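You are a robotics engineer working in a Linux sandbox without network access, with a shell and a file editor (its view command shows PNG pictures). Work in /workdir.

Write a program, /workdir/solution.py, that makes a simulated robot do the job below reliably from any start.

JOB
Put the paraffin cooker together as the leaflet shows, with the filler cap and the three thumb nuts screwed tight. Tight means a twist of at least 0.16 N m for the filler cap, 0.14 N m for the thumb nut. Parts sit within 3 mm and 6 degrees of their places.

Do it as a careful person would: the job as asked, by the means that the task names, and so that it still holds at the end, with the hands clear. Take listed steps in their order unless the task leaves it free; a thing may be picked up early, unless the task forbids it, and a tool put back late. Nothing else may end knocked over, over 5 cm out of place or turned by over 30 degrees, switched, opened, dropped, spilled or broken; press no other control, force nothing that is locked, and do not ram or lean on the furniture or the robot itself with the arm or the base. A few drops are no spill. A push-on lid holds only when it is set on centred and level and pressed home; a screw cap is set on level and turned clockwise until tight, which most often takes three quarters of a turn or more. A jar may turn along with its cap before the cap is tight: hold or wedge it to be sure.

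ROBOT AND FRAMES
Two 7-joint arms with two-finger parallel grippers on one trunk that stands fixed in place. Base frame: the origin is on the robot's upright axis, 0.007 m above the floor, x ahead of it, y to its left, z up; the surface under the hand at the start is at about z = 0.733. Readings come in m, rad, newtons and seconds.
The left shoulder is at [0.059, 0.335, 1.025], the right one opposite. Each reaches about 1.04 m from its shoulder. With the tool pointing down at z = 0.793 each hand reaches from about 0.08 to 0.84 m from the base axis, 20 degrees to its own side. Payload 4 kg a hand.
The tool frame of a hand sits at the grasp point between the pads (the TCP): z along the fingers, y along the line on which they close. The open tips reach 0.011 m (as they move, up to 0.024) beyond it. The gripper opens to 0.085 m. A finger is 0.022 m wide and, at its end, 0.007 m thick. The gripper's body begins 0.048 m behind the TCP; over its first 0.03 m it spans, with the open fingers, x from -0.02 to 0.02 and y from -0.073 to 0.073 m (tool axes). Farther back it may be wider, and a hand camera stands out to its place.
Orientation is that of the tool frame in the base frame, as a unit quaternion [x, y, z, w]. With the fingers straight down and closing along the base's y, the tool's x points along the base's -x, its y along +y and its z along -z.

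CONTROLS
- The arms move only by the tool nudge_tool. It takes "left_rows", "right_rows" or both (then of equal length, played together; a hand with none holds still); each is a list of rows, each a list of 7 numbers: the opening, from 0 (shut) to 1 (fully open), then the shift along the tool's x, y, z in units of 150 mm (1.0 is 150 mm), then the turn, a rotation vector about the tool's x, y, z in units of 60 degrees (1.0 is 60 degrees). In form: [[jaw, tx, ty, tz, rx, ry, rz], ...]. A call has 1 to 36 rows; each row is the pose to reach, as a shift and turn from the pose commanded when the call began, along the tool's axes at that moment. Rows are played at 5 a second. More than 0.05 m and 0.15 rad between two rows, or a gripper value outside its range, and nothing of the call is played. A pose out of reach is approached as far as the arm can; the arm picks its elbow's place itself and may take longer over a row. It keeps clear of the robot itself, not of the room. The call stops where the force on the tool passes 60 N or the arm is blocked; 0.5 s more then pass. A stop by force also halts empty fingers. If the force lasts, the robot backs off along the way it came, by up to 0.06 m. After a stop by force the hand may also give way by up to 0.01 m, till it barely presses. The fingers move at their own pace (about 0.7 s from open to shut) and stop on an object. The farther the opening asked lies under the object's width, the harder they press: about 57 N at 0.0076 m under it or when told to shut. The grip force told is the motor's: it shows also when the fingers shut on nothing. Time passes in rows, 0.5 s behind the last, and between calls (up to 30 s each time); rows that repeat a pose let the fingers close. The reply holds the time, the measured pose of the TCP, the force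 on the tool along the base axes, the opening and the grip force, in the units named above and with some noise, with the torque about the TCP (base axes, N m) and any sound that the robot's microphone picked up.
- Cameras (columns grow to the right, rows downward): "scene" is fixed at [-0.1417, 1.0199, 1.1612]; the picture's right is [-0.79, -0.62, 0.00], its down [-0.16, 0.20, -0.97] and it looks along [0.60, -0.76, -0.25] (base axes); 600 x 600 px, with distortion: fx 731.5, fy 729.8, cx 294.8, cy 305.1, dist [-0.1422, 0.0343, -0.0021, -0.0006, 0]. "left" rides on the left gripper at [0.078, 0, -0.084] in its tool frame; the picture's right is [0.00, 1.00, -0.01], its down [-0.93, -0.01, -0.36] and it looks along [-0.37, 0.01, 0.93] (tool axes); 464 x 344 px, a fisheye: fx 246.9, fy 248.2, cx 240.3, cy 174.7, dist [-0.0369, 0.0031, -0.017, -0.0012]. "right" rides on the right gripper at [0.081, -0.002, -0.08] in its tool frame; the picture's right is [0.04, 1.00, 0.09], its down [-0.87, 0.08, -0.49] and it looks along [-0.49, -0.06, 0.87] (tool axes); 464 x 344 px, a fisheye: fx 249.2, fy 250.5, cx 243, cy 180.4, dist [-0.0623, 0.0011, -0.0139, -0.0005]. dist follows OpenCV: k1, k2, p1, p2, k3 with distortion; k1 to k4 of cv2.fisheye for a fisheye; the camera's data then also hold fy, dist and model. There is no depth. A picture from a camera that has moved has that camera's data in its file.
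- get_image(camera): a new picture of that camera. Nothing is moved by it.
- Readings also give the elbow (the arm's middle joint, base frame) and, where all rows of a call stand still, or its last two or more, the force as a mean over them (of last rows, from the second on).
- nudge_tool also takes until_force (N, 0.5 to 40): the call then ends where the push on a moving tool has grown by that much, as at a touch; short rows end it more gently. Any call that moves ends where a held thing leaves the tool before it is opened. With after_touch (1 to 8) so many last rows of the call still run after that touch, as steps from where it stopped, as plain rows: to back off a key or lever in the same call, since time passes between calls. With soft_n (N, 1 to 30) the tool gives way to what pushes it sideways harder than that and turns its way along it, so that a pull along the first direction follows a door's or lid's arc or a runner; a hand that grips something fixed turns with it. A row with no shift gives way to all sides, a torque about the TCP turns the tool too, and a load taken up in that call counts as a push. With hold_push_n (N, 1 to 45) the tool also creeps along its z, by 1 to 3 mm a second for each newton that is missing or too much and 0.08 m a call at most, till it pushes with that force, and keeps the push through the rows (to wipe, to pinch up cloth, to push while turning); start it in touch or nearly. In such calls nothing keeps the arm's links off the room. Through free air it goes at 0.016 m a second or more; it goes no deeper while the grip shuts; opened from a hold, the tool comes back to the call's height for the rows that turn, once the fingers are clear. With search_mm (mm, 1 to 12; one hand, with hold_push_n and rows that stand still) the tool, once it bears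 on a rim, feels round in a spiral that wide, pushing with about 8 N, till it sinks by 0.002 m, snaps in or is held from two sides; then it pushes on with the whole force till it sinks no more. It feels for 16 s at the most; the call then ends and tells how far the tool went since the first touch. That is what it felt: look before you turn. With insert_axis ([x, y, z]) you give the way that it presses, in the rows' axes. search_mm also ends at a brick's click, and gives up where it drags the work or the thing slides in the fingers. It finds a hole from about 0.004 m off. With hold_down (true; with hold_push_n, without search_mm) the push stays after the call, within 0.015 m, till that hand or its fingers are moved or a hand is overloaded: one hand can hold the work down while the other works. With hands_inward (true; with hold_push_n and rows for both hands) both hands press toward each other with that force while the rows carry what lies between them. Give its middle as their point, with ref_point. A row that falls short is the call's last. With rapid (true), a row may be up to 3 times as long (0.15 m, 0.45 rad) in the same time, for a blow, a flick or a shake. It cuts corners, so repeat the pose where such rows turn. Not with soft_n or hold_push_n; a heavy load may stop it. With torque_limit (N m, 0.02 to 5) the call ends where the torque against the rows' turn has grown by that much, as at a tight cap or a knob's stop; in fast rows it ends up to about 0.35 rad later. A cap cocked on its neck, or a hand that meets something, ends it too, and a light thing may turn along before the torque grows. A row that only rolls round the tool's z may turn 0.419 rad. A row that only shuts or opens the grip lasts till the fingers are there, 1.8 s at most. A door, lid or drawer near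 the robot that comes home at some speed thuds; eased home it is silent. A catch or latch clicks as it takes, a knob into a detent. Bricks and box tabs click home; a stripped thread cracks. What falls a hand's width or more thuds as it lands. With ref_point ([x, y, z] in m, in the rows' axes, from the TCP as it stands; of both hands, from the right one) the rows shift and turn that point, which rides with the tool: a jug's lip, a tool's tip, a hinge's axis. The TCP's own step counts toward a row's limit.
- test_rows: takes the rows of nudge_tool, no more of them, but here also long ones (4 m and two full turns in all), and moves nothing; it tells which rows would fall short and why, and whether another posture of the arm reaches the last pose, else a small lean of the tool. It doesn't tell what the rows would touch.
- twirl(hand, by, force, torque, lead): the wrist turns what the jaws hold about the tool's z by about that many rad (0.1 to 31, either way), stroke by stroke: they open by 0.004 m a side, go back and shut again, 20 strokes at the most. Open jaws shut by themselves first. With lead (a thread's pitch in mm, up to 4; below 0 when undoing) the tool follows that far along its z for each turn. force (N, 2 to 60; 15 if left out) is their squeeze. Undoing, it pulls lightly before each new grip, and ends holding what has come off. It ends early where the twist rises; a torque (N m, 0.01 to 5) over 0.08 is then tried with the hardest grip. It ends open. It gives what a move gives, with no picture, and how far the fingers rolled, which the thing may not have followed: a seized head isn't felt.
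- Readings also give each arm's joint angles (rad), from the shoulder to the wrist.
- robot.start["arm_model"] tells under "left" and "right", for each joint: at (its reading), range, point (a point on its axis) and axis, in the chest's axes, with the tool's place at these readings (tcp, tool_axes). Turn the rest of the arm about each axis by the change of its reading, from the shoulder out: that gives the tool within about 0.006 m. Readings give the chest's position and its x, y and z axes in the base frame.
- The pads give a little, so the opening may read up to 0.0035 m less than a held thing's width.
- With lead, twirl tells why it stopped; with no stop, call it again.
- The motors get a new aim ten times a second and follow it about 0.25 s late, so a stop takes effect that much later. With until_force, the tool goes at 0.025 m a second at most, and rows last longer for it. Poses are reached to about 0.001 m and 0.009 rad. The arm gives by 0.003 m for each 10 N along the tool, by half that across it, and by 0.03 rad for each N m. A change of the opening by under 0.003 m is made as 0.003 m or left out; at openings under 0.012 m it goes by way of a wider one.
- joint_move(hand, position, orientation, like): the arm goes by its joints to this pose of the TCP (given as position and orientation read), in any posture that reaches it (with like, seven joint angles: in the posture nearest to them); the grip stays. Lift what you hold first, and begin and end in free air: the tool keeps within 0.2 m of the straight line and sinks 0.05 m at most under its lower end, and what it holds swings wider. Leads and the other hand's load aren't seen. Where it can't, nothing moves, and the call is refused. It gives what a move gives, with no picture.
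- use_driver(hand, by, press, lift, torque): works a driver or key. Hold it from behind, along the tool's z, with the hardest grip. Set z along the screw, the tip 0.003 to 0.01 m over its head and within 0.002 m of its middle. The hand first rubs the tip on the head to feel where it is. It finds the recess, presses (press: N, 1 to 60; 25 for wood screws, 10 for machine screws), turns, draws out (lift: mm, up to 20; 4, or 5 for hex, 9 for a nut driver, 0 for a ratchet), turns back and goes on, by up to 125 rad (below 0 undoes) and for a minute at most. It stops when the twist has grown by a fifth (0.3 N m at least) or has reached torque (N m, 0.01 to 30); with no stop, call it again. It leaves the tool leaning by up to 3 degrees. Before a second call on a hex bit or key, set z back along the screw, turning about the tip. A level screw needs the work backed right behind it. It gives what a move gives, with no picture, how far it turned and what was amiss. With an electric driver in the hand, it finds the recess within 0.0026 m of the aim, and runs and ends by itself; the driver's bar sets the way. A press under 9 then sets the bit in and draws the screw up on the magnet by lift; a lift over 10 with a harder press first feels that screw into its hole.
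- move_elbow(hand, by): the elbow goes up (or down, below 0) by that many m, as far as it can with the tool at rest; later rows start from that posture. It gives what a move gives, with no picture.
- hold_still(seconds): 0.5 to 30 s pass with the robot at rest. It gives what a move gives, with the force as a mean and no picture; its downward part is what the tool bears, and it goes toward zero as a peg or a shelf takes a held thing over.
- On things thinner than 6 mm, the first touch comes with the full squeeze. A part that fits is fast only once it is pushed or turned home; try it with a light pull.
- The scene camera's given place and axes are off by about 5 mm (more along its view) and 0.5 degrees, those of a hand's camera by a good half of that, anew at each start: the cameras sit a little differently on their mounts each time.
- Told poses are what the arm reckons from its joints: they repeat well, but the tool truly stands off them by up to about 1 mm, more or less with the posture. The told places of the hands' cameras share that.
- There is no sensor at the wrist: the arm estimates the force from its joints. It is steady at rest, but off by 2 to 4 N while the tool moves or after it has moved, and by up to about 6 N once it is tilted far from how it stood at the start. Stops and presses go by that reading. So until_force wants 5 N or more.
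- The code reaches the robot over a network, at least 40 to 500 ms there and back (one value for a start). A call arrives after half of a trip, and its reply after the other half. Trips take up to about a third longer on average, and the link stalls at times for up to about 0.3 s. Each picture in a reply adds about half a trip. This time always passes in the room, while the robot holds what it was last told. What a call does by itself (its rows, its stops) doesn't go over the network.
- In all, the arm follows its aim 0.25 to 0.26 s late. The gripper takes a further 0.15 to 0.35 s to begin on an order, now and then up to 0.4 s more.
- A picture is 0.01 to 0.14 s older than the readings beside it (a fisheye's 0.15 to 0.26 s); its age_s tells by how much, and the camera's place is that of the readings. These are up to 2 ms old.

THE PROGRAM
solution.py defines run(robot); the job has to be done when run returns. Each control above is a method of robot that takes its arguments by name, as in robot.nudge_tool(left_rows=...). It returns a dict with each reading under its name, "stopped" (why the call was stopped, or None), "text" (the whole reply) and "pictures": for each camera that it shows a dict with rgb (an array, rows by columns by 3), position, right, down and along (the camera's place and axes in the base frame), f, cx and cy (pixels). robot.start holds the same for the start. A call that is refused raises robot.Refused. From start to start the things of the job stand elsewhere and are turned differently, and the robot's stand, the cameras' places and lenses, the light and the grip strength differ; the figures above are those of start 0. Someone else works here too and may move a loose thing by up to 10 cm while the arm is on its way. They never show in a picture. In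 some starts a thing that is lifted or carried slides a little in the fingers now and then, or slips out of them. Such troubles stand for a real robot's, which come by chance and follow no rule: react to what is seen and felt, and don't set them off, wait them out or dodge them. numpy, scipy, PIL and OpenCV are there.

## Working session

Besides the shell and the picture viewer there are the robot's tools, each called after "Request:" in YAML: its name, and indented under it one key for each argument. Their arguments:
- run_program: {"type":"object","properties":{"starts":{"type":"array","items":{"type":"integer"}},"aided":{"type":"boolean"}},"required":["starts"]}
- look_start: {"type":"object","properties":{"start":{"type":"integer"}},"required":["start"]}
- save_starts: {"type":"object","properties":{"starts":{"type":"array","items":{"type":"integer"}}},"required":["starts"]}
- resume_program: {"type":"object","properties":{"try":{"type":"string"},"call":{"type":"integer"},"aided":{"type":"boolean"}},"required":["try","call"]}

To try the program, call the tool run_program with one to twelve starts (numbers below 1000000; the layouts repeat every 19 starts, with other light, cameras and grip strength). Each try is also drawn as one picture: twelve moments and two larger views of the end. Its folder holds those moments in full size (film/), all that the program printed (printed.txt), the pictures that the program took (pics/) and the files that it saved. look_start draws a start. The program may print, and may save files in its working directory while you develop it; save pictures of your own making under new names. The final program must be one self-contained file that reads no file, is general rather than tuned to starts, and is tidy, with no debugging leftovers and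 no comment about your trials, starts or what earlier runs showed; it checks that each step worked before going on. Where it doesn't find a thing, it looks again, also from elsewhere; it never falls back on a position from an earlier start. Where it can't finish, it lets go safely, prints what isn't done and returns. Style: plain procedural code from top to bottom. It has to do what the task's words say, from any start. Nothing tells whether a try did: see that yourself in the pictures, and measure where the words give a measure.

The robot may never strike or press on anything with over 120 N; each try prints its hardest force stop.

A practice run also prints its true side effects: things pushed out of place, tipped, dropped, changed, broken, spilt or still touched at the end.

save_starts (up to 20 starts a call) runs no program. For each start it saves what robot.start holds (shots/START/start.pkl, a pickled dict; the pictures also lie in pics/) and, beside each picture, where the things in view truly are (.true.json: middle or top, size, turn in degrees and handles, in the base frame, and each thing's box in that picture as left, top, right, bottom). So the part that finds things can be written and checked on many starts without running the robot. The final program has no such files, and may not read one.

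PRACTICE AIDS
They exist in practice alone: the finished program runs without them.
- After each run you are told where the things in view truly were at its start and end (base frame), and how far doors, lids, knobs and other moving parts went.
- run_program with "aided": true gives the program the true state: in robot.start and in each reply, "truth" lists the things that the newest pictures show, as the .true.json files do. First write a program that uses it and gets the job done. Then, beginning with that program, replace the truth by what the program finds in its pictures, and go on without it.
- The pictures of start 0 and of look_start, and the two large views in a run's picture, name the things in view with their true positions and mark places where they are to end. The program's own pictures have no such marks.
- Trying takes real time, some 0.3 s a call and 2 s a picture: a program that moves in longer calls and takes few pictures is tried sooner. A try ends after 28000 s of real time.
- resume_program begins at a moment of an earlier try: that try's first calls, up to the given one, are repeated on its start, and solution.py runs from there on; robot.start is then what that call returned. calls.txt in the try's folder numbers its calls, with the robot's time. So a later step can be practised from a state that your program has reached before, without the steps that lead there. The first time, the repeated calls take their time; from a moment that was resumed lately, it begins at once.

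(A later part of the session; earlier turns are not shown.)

View /tmp/ends028.png

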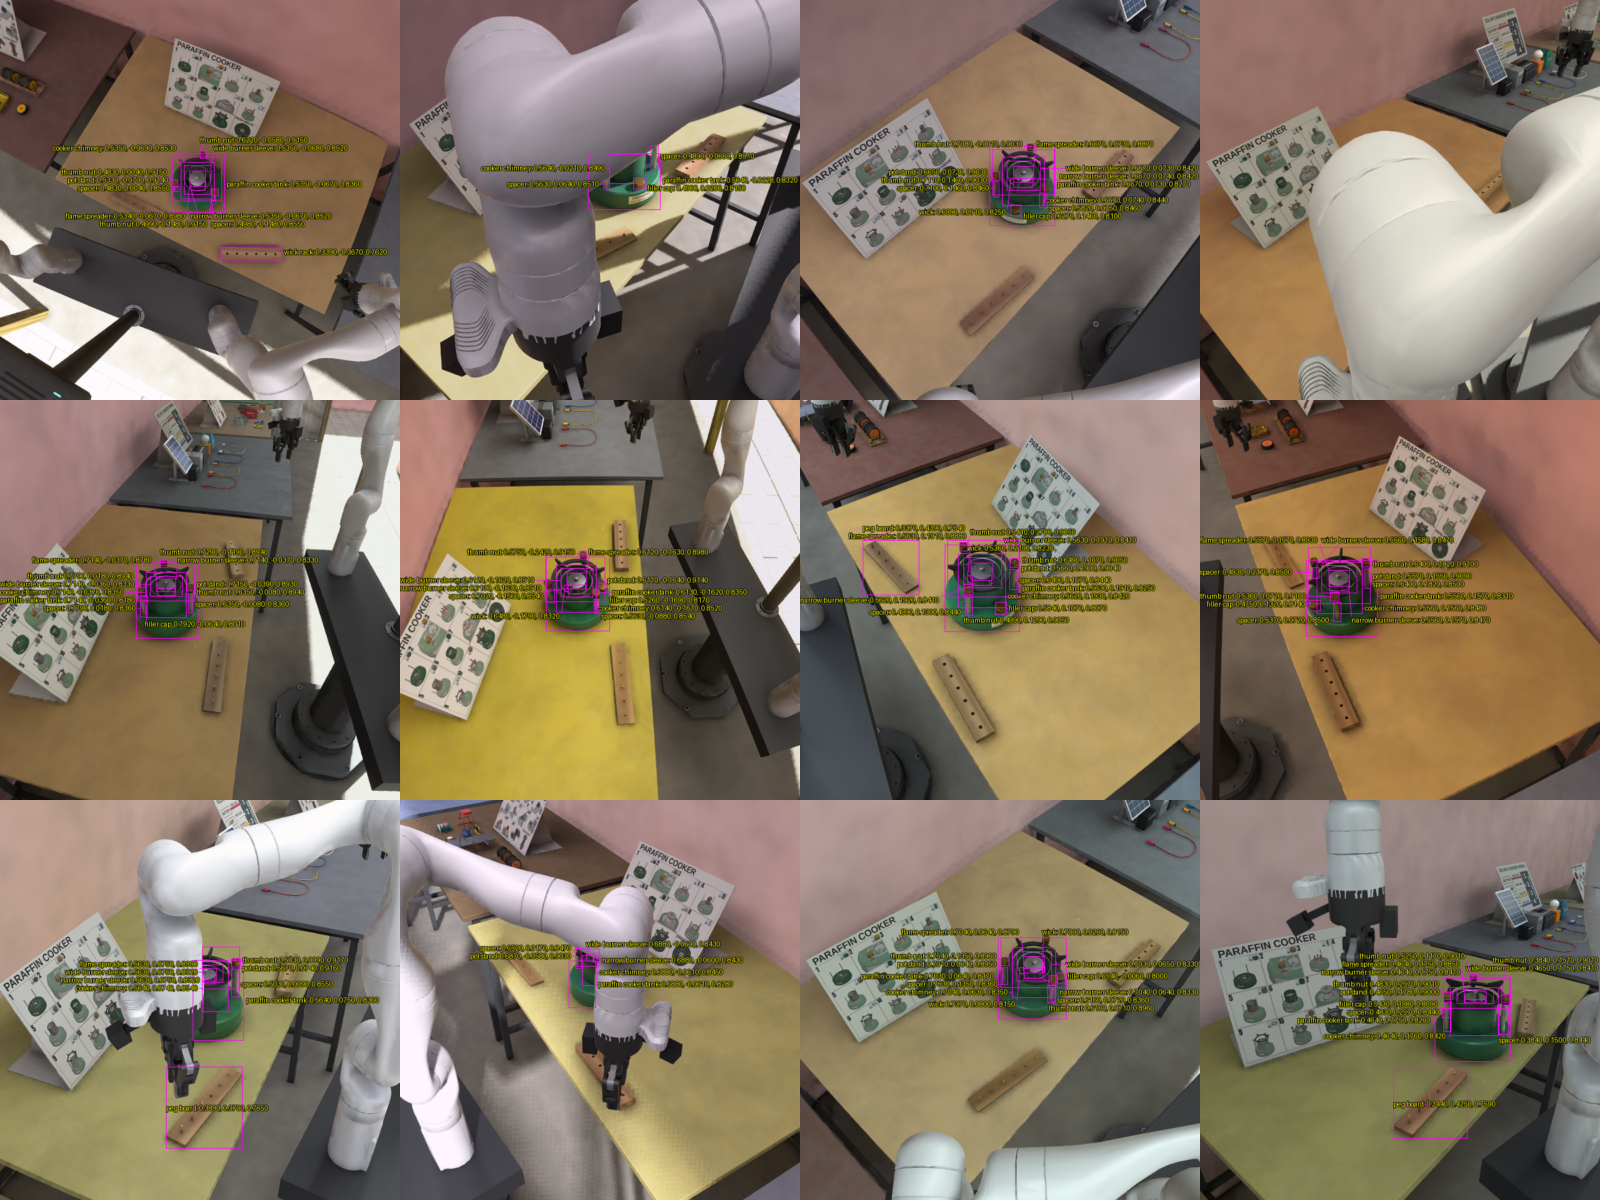

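```bash
cd /workdir; sed -n 1515,1560p solution.py; sed -n 1765,1851p solution.py; awk '$2>=880 && $2<=1180 && $3=="get_image"{printf "%s@%s ", $1, $2}' runs/028_start175/calls.txt; echo; awk '$2>=2300 && $2<=2760 && $3=="get_image"{printf "%s@%s ", $1, $2}' runs/028_start175/calls.txt; echo; ls runs/028_start175/pics | grep png | sort -n | sed -n 130,200p | tr '\n' ' '
```

```text
def release(job, hand):
    part, job.held[hand] = job.held[hand], None
    set_jaw(job, hand, release_width(job, part.kind))
    return part


def lower(job, hand, goal):
    """Lowers the tool toward the goal till it bears on something. Tells how far above the goal that is."""
    above = (measured(job, hand) - goal)[2, 3]
    for up in [up for up in (0.03, 0.012) if up < above - 0.012] + [-0.005]:
        if not move(job, hand, shifted(goal, up * UP), step=0.005 if up > 0 else 0.002, until_force=7):
            break
    return (measured(job, hand) - goal)[2, 3]


def best_release(job, hand, goal, drop):
    """Which of the tool's poses for letting the held part go at its goal is the least awkward."""
    part = job.held[hand]
    poses = releases(job, part.kind, inverse(part.pose), shifted(goal, 0.004 * UP))
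    cost = costs(job, poses, release_width(job, part.kind), obstacles(job), drop - 0.01)[HANDS.index(hand)]
    if cost.min() == np.inf:
        raise Trouble(f"the hand has no room to put the {part.kind} down")
    return cost.argmin()


def put(job, hand, step):
    """Carries the held part over its seat, lines it up by sight and lowers it in."""
    part, inspected = job.held[hand], False

    def goal(up):
        return shifted(releases(job, part.kind, inverse(part.pose), job.tank @ step.seat)[best], up * UP)

    for offset in ((0, 0, 0),) * 3 + ((1, 0, 0), (-1, 0, 0), (0, 1, 0), (0, -1, 0)):
        best = best_release(job, hand, job.tank @ step.seat, step.drop)
        view = look_from(job, hand, goal(step.mouth + 0.02))
        steady = see_held(job, hand, view)
        if not see_tank(job, hand, [view]):
            seek_tank(job, hand)
            continue
        move(job, hand, goal(step.mouth + 0.012), step=0.015, rest=2)
        view = snapshot(job, hand)
        see_tank(job, hand, [view])
        if see_held(job, hand, view) or steady or inspected:
            aside = frame(0.0012 * np.array(offset))
            for up in (0.008, 0.005, 0.003):
                move(job, hand, aside @ goal(step.mouth + up))
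            return set_aside(job, *plan)
    cost, *plan = plan_parting(job, part)
    if cost < np.inf:
        hand, first, last = plan
        park(job, OTHER[hand])
        travel(job, hand, first)
        job.jaw[hand] = 0.001
        if move(job, hand, first, step=0.005, until_force=8):
            move(job, hand, last, step=0.003, until_force=15)
            move(job, hand, shifted(measured(job, hand), 0.15 * (first - last)[:3, 3]))
    raise Trouble(f"no hand gets at the {part.kind} as it lay")


def get_at(job, step):
    """The hand, the part and the grip for a step, after making room if need be."""
    for _ in range(4):
        parts = [part for part in job.loose if part.kind == step.kind]
        if not parts:
            raise Trouble(f"no {step.kind} is to be seen")
        cost, *plan = arranged(job, lambda: cheapest(
            plan_transfer(job, part, job.tank @ step.seat, step.drop) for part in parts))
        if cost < np.inf:
            return plan
        free(job, parts[job.setbacks % len(parts)])
    raise Trouble(f"no hand gets at the {step.kind}")


def fit_part(job, step):
    """Brings a part of the step's kind to its seat, unless one has dropped into it."""
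    pose = None
    if job.setbacks and missing(job, step.kind):
        pose = look_at_seat(job, nearer_hand(job.tank[:3, 3]), step.kind, step.seat)
    if not in_place(job, pose, step.seat):
        if pose is not None:
            job.loose.append(SimpleNamespace(kind=step.kind, pose=pose))
        hand, part, grip = get_at(job, step)
        pick(job, hand, part, grip)
        put(job, hand, step)
        if not in_place(job, look_at_seat(job, hand, step.kind, step.seat), step.seat):
            raise Trouble(f"the {step.kind} does not sit in its place")
    job.fitted.append(SimpleNamespace(kind=step.kind, pose=step.seat))


def persist(job, action, *arguments):
    """Does a thing; after trouble it lets go, looks at everything anew and tries again."""
    job.bumps = []
    for job.setbacks in range(ATTEMPTS):
        try:
            if job.setbacks or not job.calibrated:
                let_go(job)
                take_stock(job)
            return action(job, *arguments)
        except (Trouble, ValueError, job.robot.Refused) as trouble:
            print(f"Trouble: {trouble}.")
    raise Trouble("trying again did not help")


def new_job(robot):
    start = robot.start
    return SimpleNamespace(
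        robot=robot, reply=start, size=1.0, shapes=make_shapes(1.0), table=np.mean(TABLE_LEVELS), calibrated=False,
        tank=frame(), loose=[], fitted=[], clutter=np.zeros((0, 3)), spots=np.zeros((0, 3)), mount={},
        done=0, setbacks=0, bumps=[], dropped=set(), chance=np.random.default_rng(0),
        fix={hand: np.eye(4) for hand in HANDS}, held={hand: None for hand in HANDS},
        jaw={hand: start[hand + "_opening"] for hand in HANDS},
        shoulder={hand: np.add(start["chest position"], start["arm_model"][hand]["point"][1]) for hand in HANDS})


def assemble(job):
    for step in persist(job, make_steps):
        persist(job, fit_part, step)
        if step.kind in THREADS:
            persist(job, screw, job.fitted[-1], step)
        job.done += 1


def run(robot):
    job = new_job(robot)
    try:
        assemble(job)
    except Trouble as trouble:
        print(f"Stopped: {trouble}. Not done:", ", ".join(step.kind for step in make_steps(job)[job.done:]))
    for _ in range(ATTEMPTS):
        try:
            return let_go(job)
        except (Trouble, robot.Refused) as trouble:
            print(f"Trouble: {trouble}.")


430_right.png 433_right.png 435_right.png 437_right.png 448_right.png 450_right.png 452_right.png 454_right.png 456_right.png 459_right.png 462_right.png 464_right.png 466_right.png 478_right.png 480_right.png 482_right.png 484_right.png 486_right.png 489_right.png 492_right.png 495_right.png 497_right.png 505_right.png 507_right.png 511_left.png 513_left.png 515_left.png 518_left.png 522_left.png 524_left.png 526_left.png 536_left.png 538_left.png 540_left.png 542_left.png 544_left.png 548_left.png 551_left.png 553_left.png 555_left.png 565_left.png 567_left.png 571_left.png 573_left.png 575_left.png 578_left.png 580_left.png 582_left.png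 584_left.png 586_left.png 588_left.png 590_left.png 592_left.png 594_left.png 596_left.png 598_left.png 600_left.png 602_left.png 604_left.png 606_left.png 609_right.png 611_right.png 613_right.png 615_right.png 617_right.png 620_right.png 622_right.png 624_right.png 626_right.png 628_right.png 630_right.png 
```

```bash
cd /workdir; python - <<'E'
from PIL import Image, ImageDraw
import glob,os
t={int(l.split()[0]):float(l.split()[1]) for l in open('runs/028_start175/calls.txt')}
fs=sorted(glob.glob('runs/028_start175/pics/*.png'),key=lambda f:int(os.path.basename(f).split('_')[0]))
n=lambda f:int(os.path.basename(f).split('_')[0])
def sheet(sel,out):
    W=Image.new('RGB',(5*348,((len(sel)+4)//5)*258))
    for i,f in enumerate(sel):
        im=Image.open(f).convert('RGB').resize((348,258)); ImageDraw.Draw(im).text((4,4),f"{os.path.basename(f)} {t.get(n(f))}",fill=(255,255,0))
        W.paste(im,((i%5)*348,(i//5)*258))
    W.save(out)
sheet([f for f in fs if 511<=n(f)<=575][:20],'/tmp/a175.png')
sel=[f for f in fs if 2600<=t.get(n(f),0)<=2800]
print(len(sel))
sheet(sel[::max(1,len(sel)//20)][:25],'/tmp/b175.png')
E
```

```text
31
```

View /tmp/a175.png

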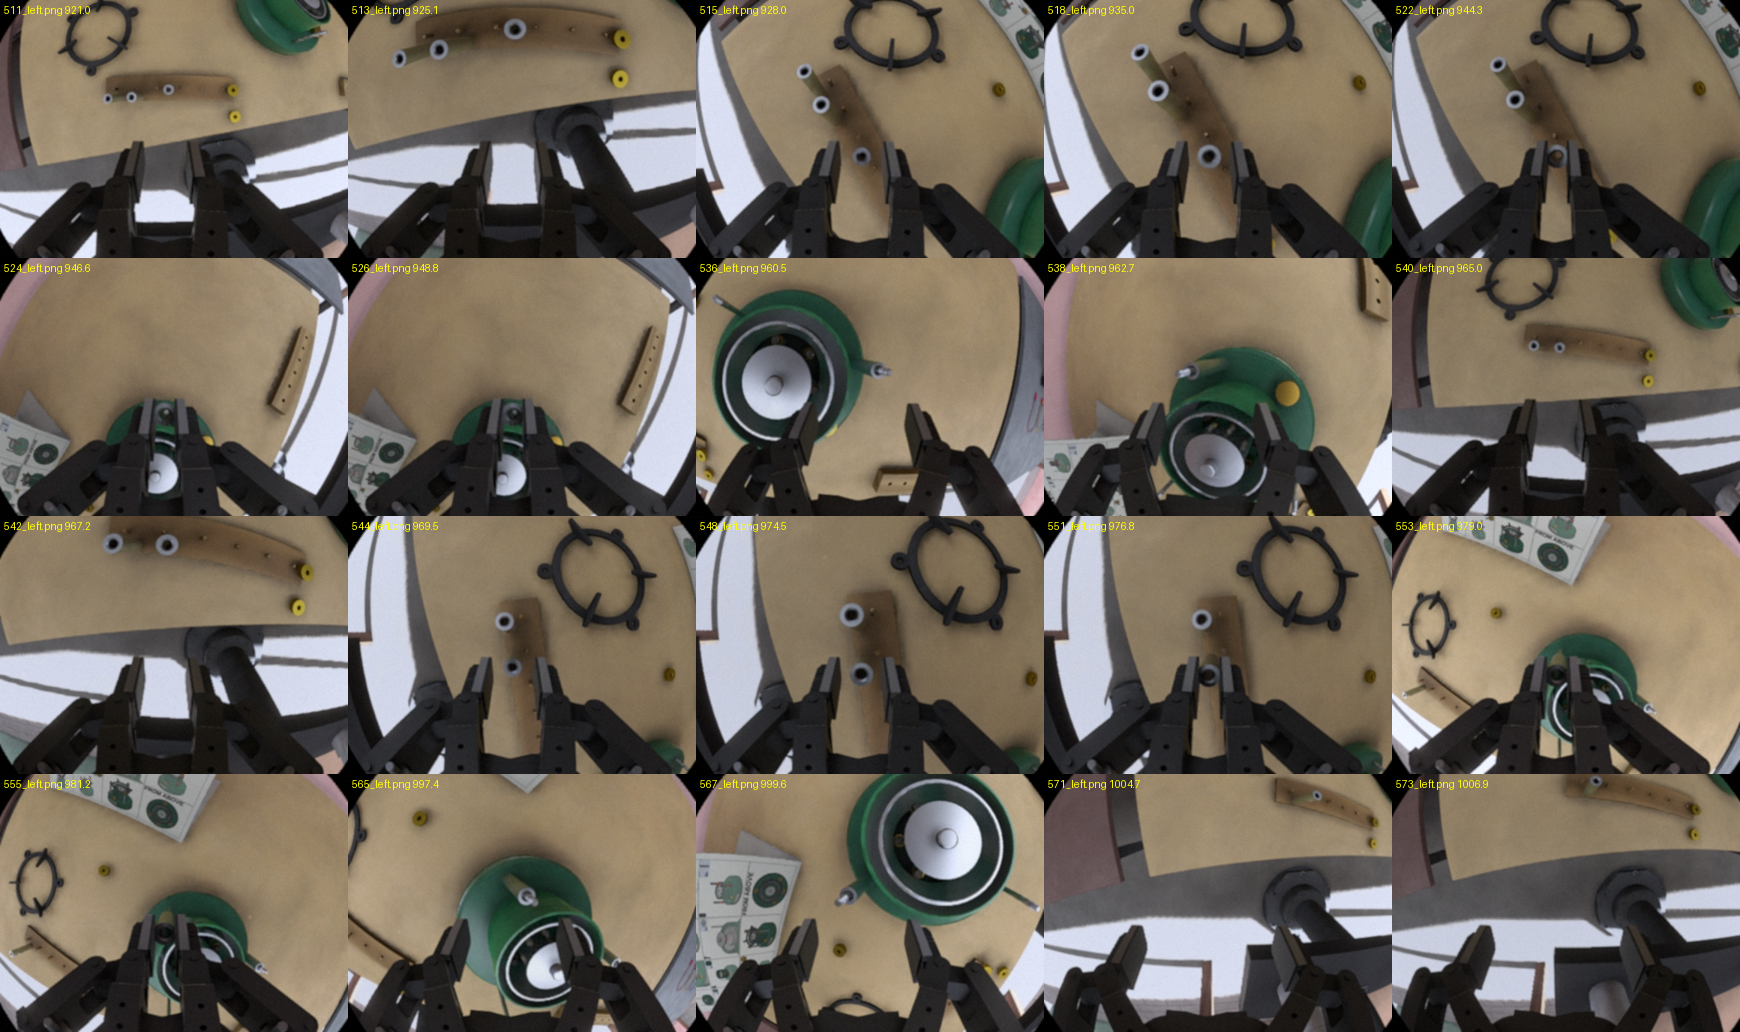

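View /tmp/b175.png

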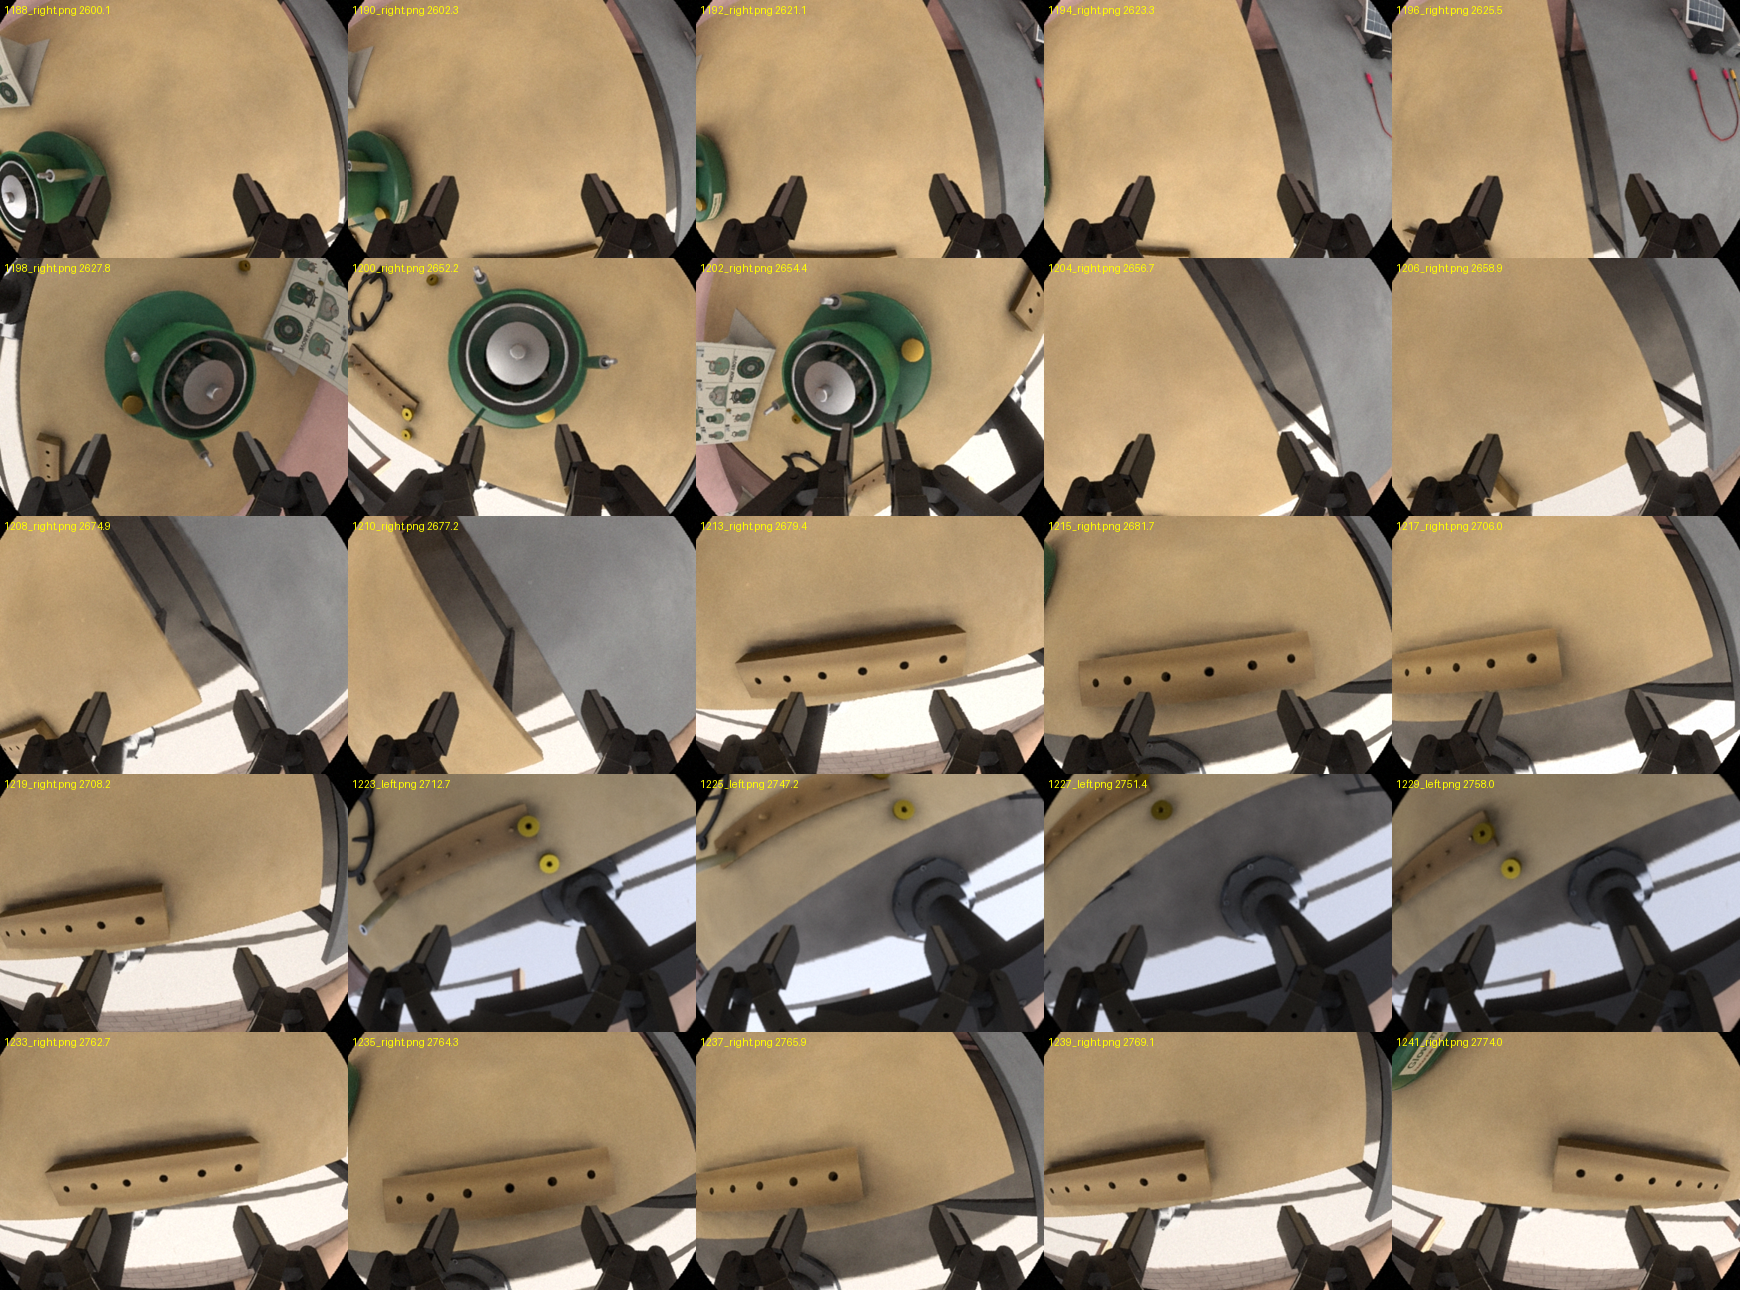

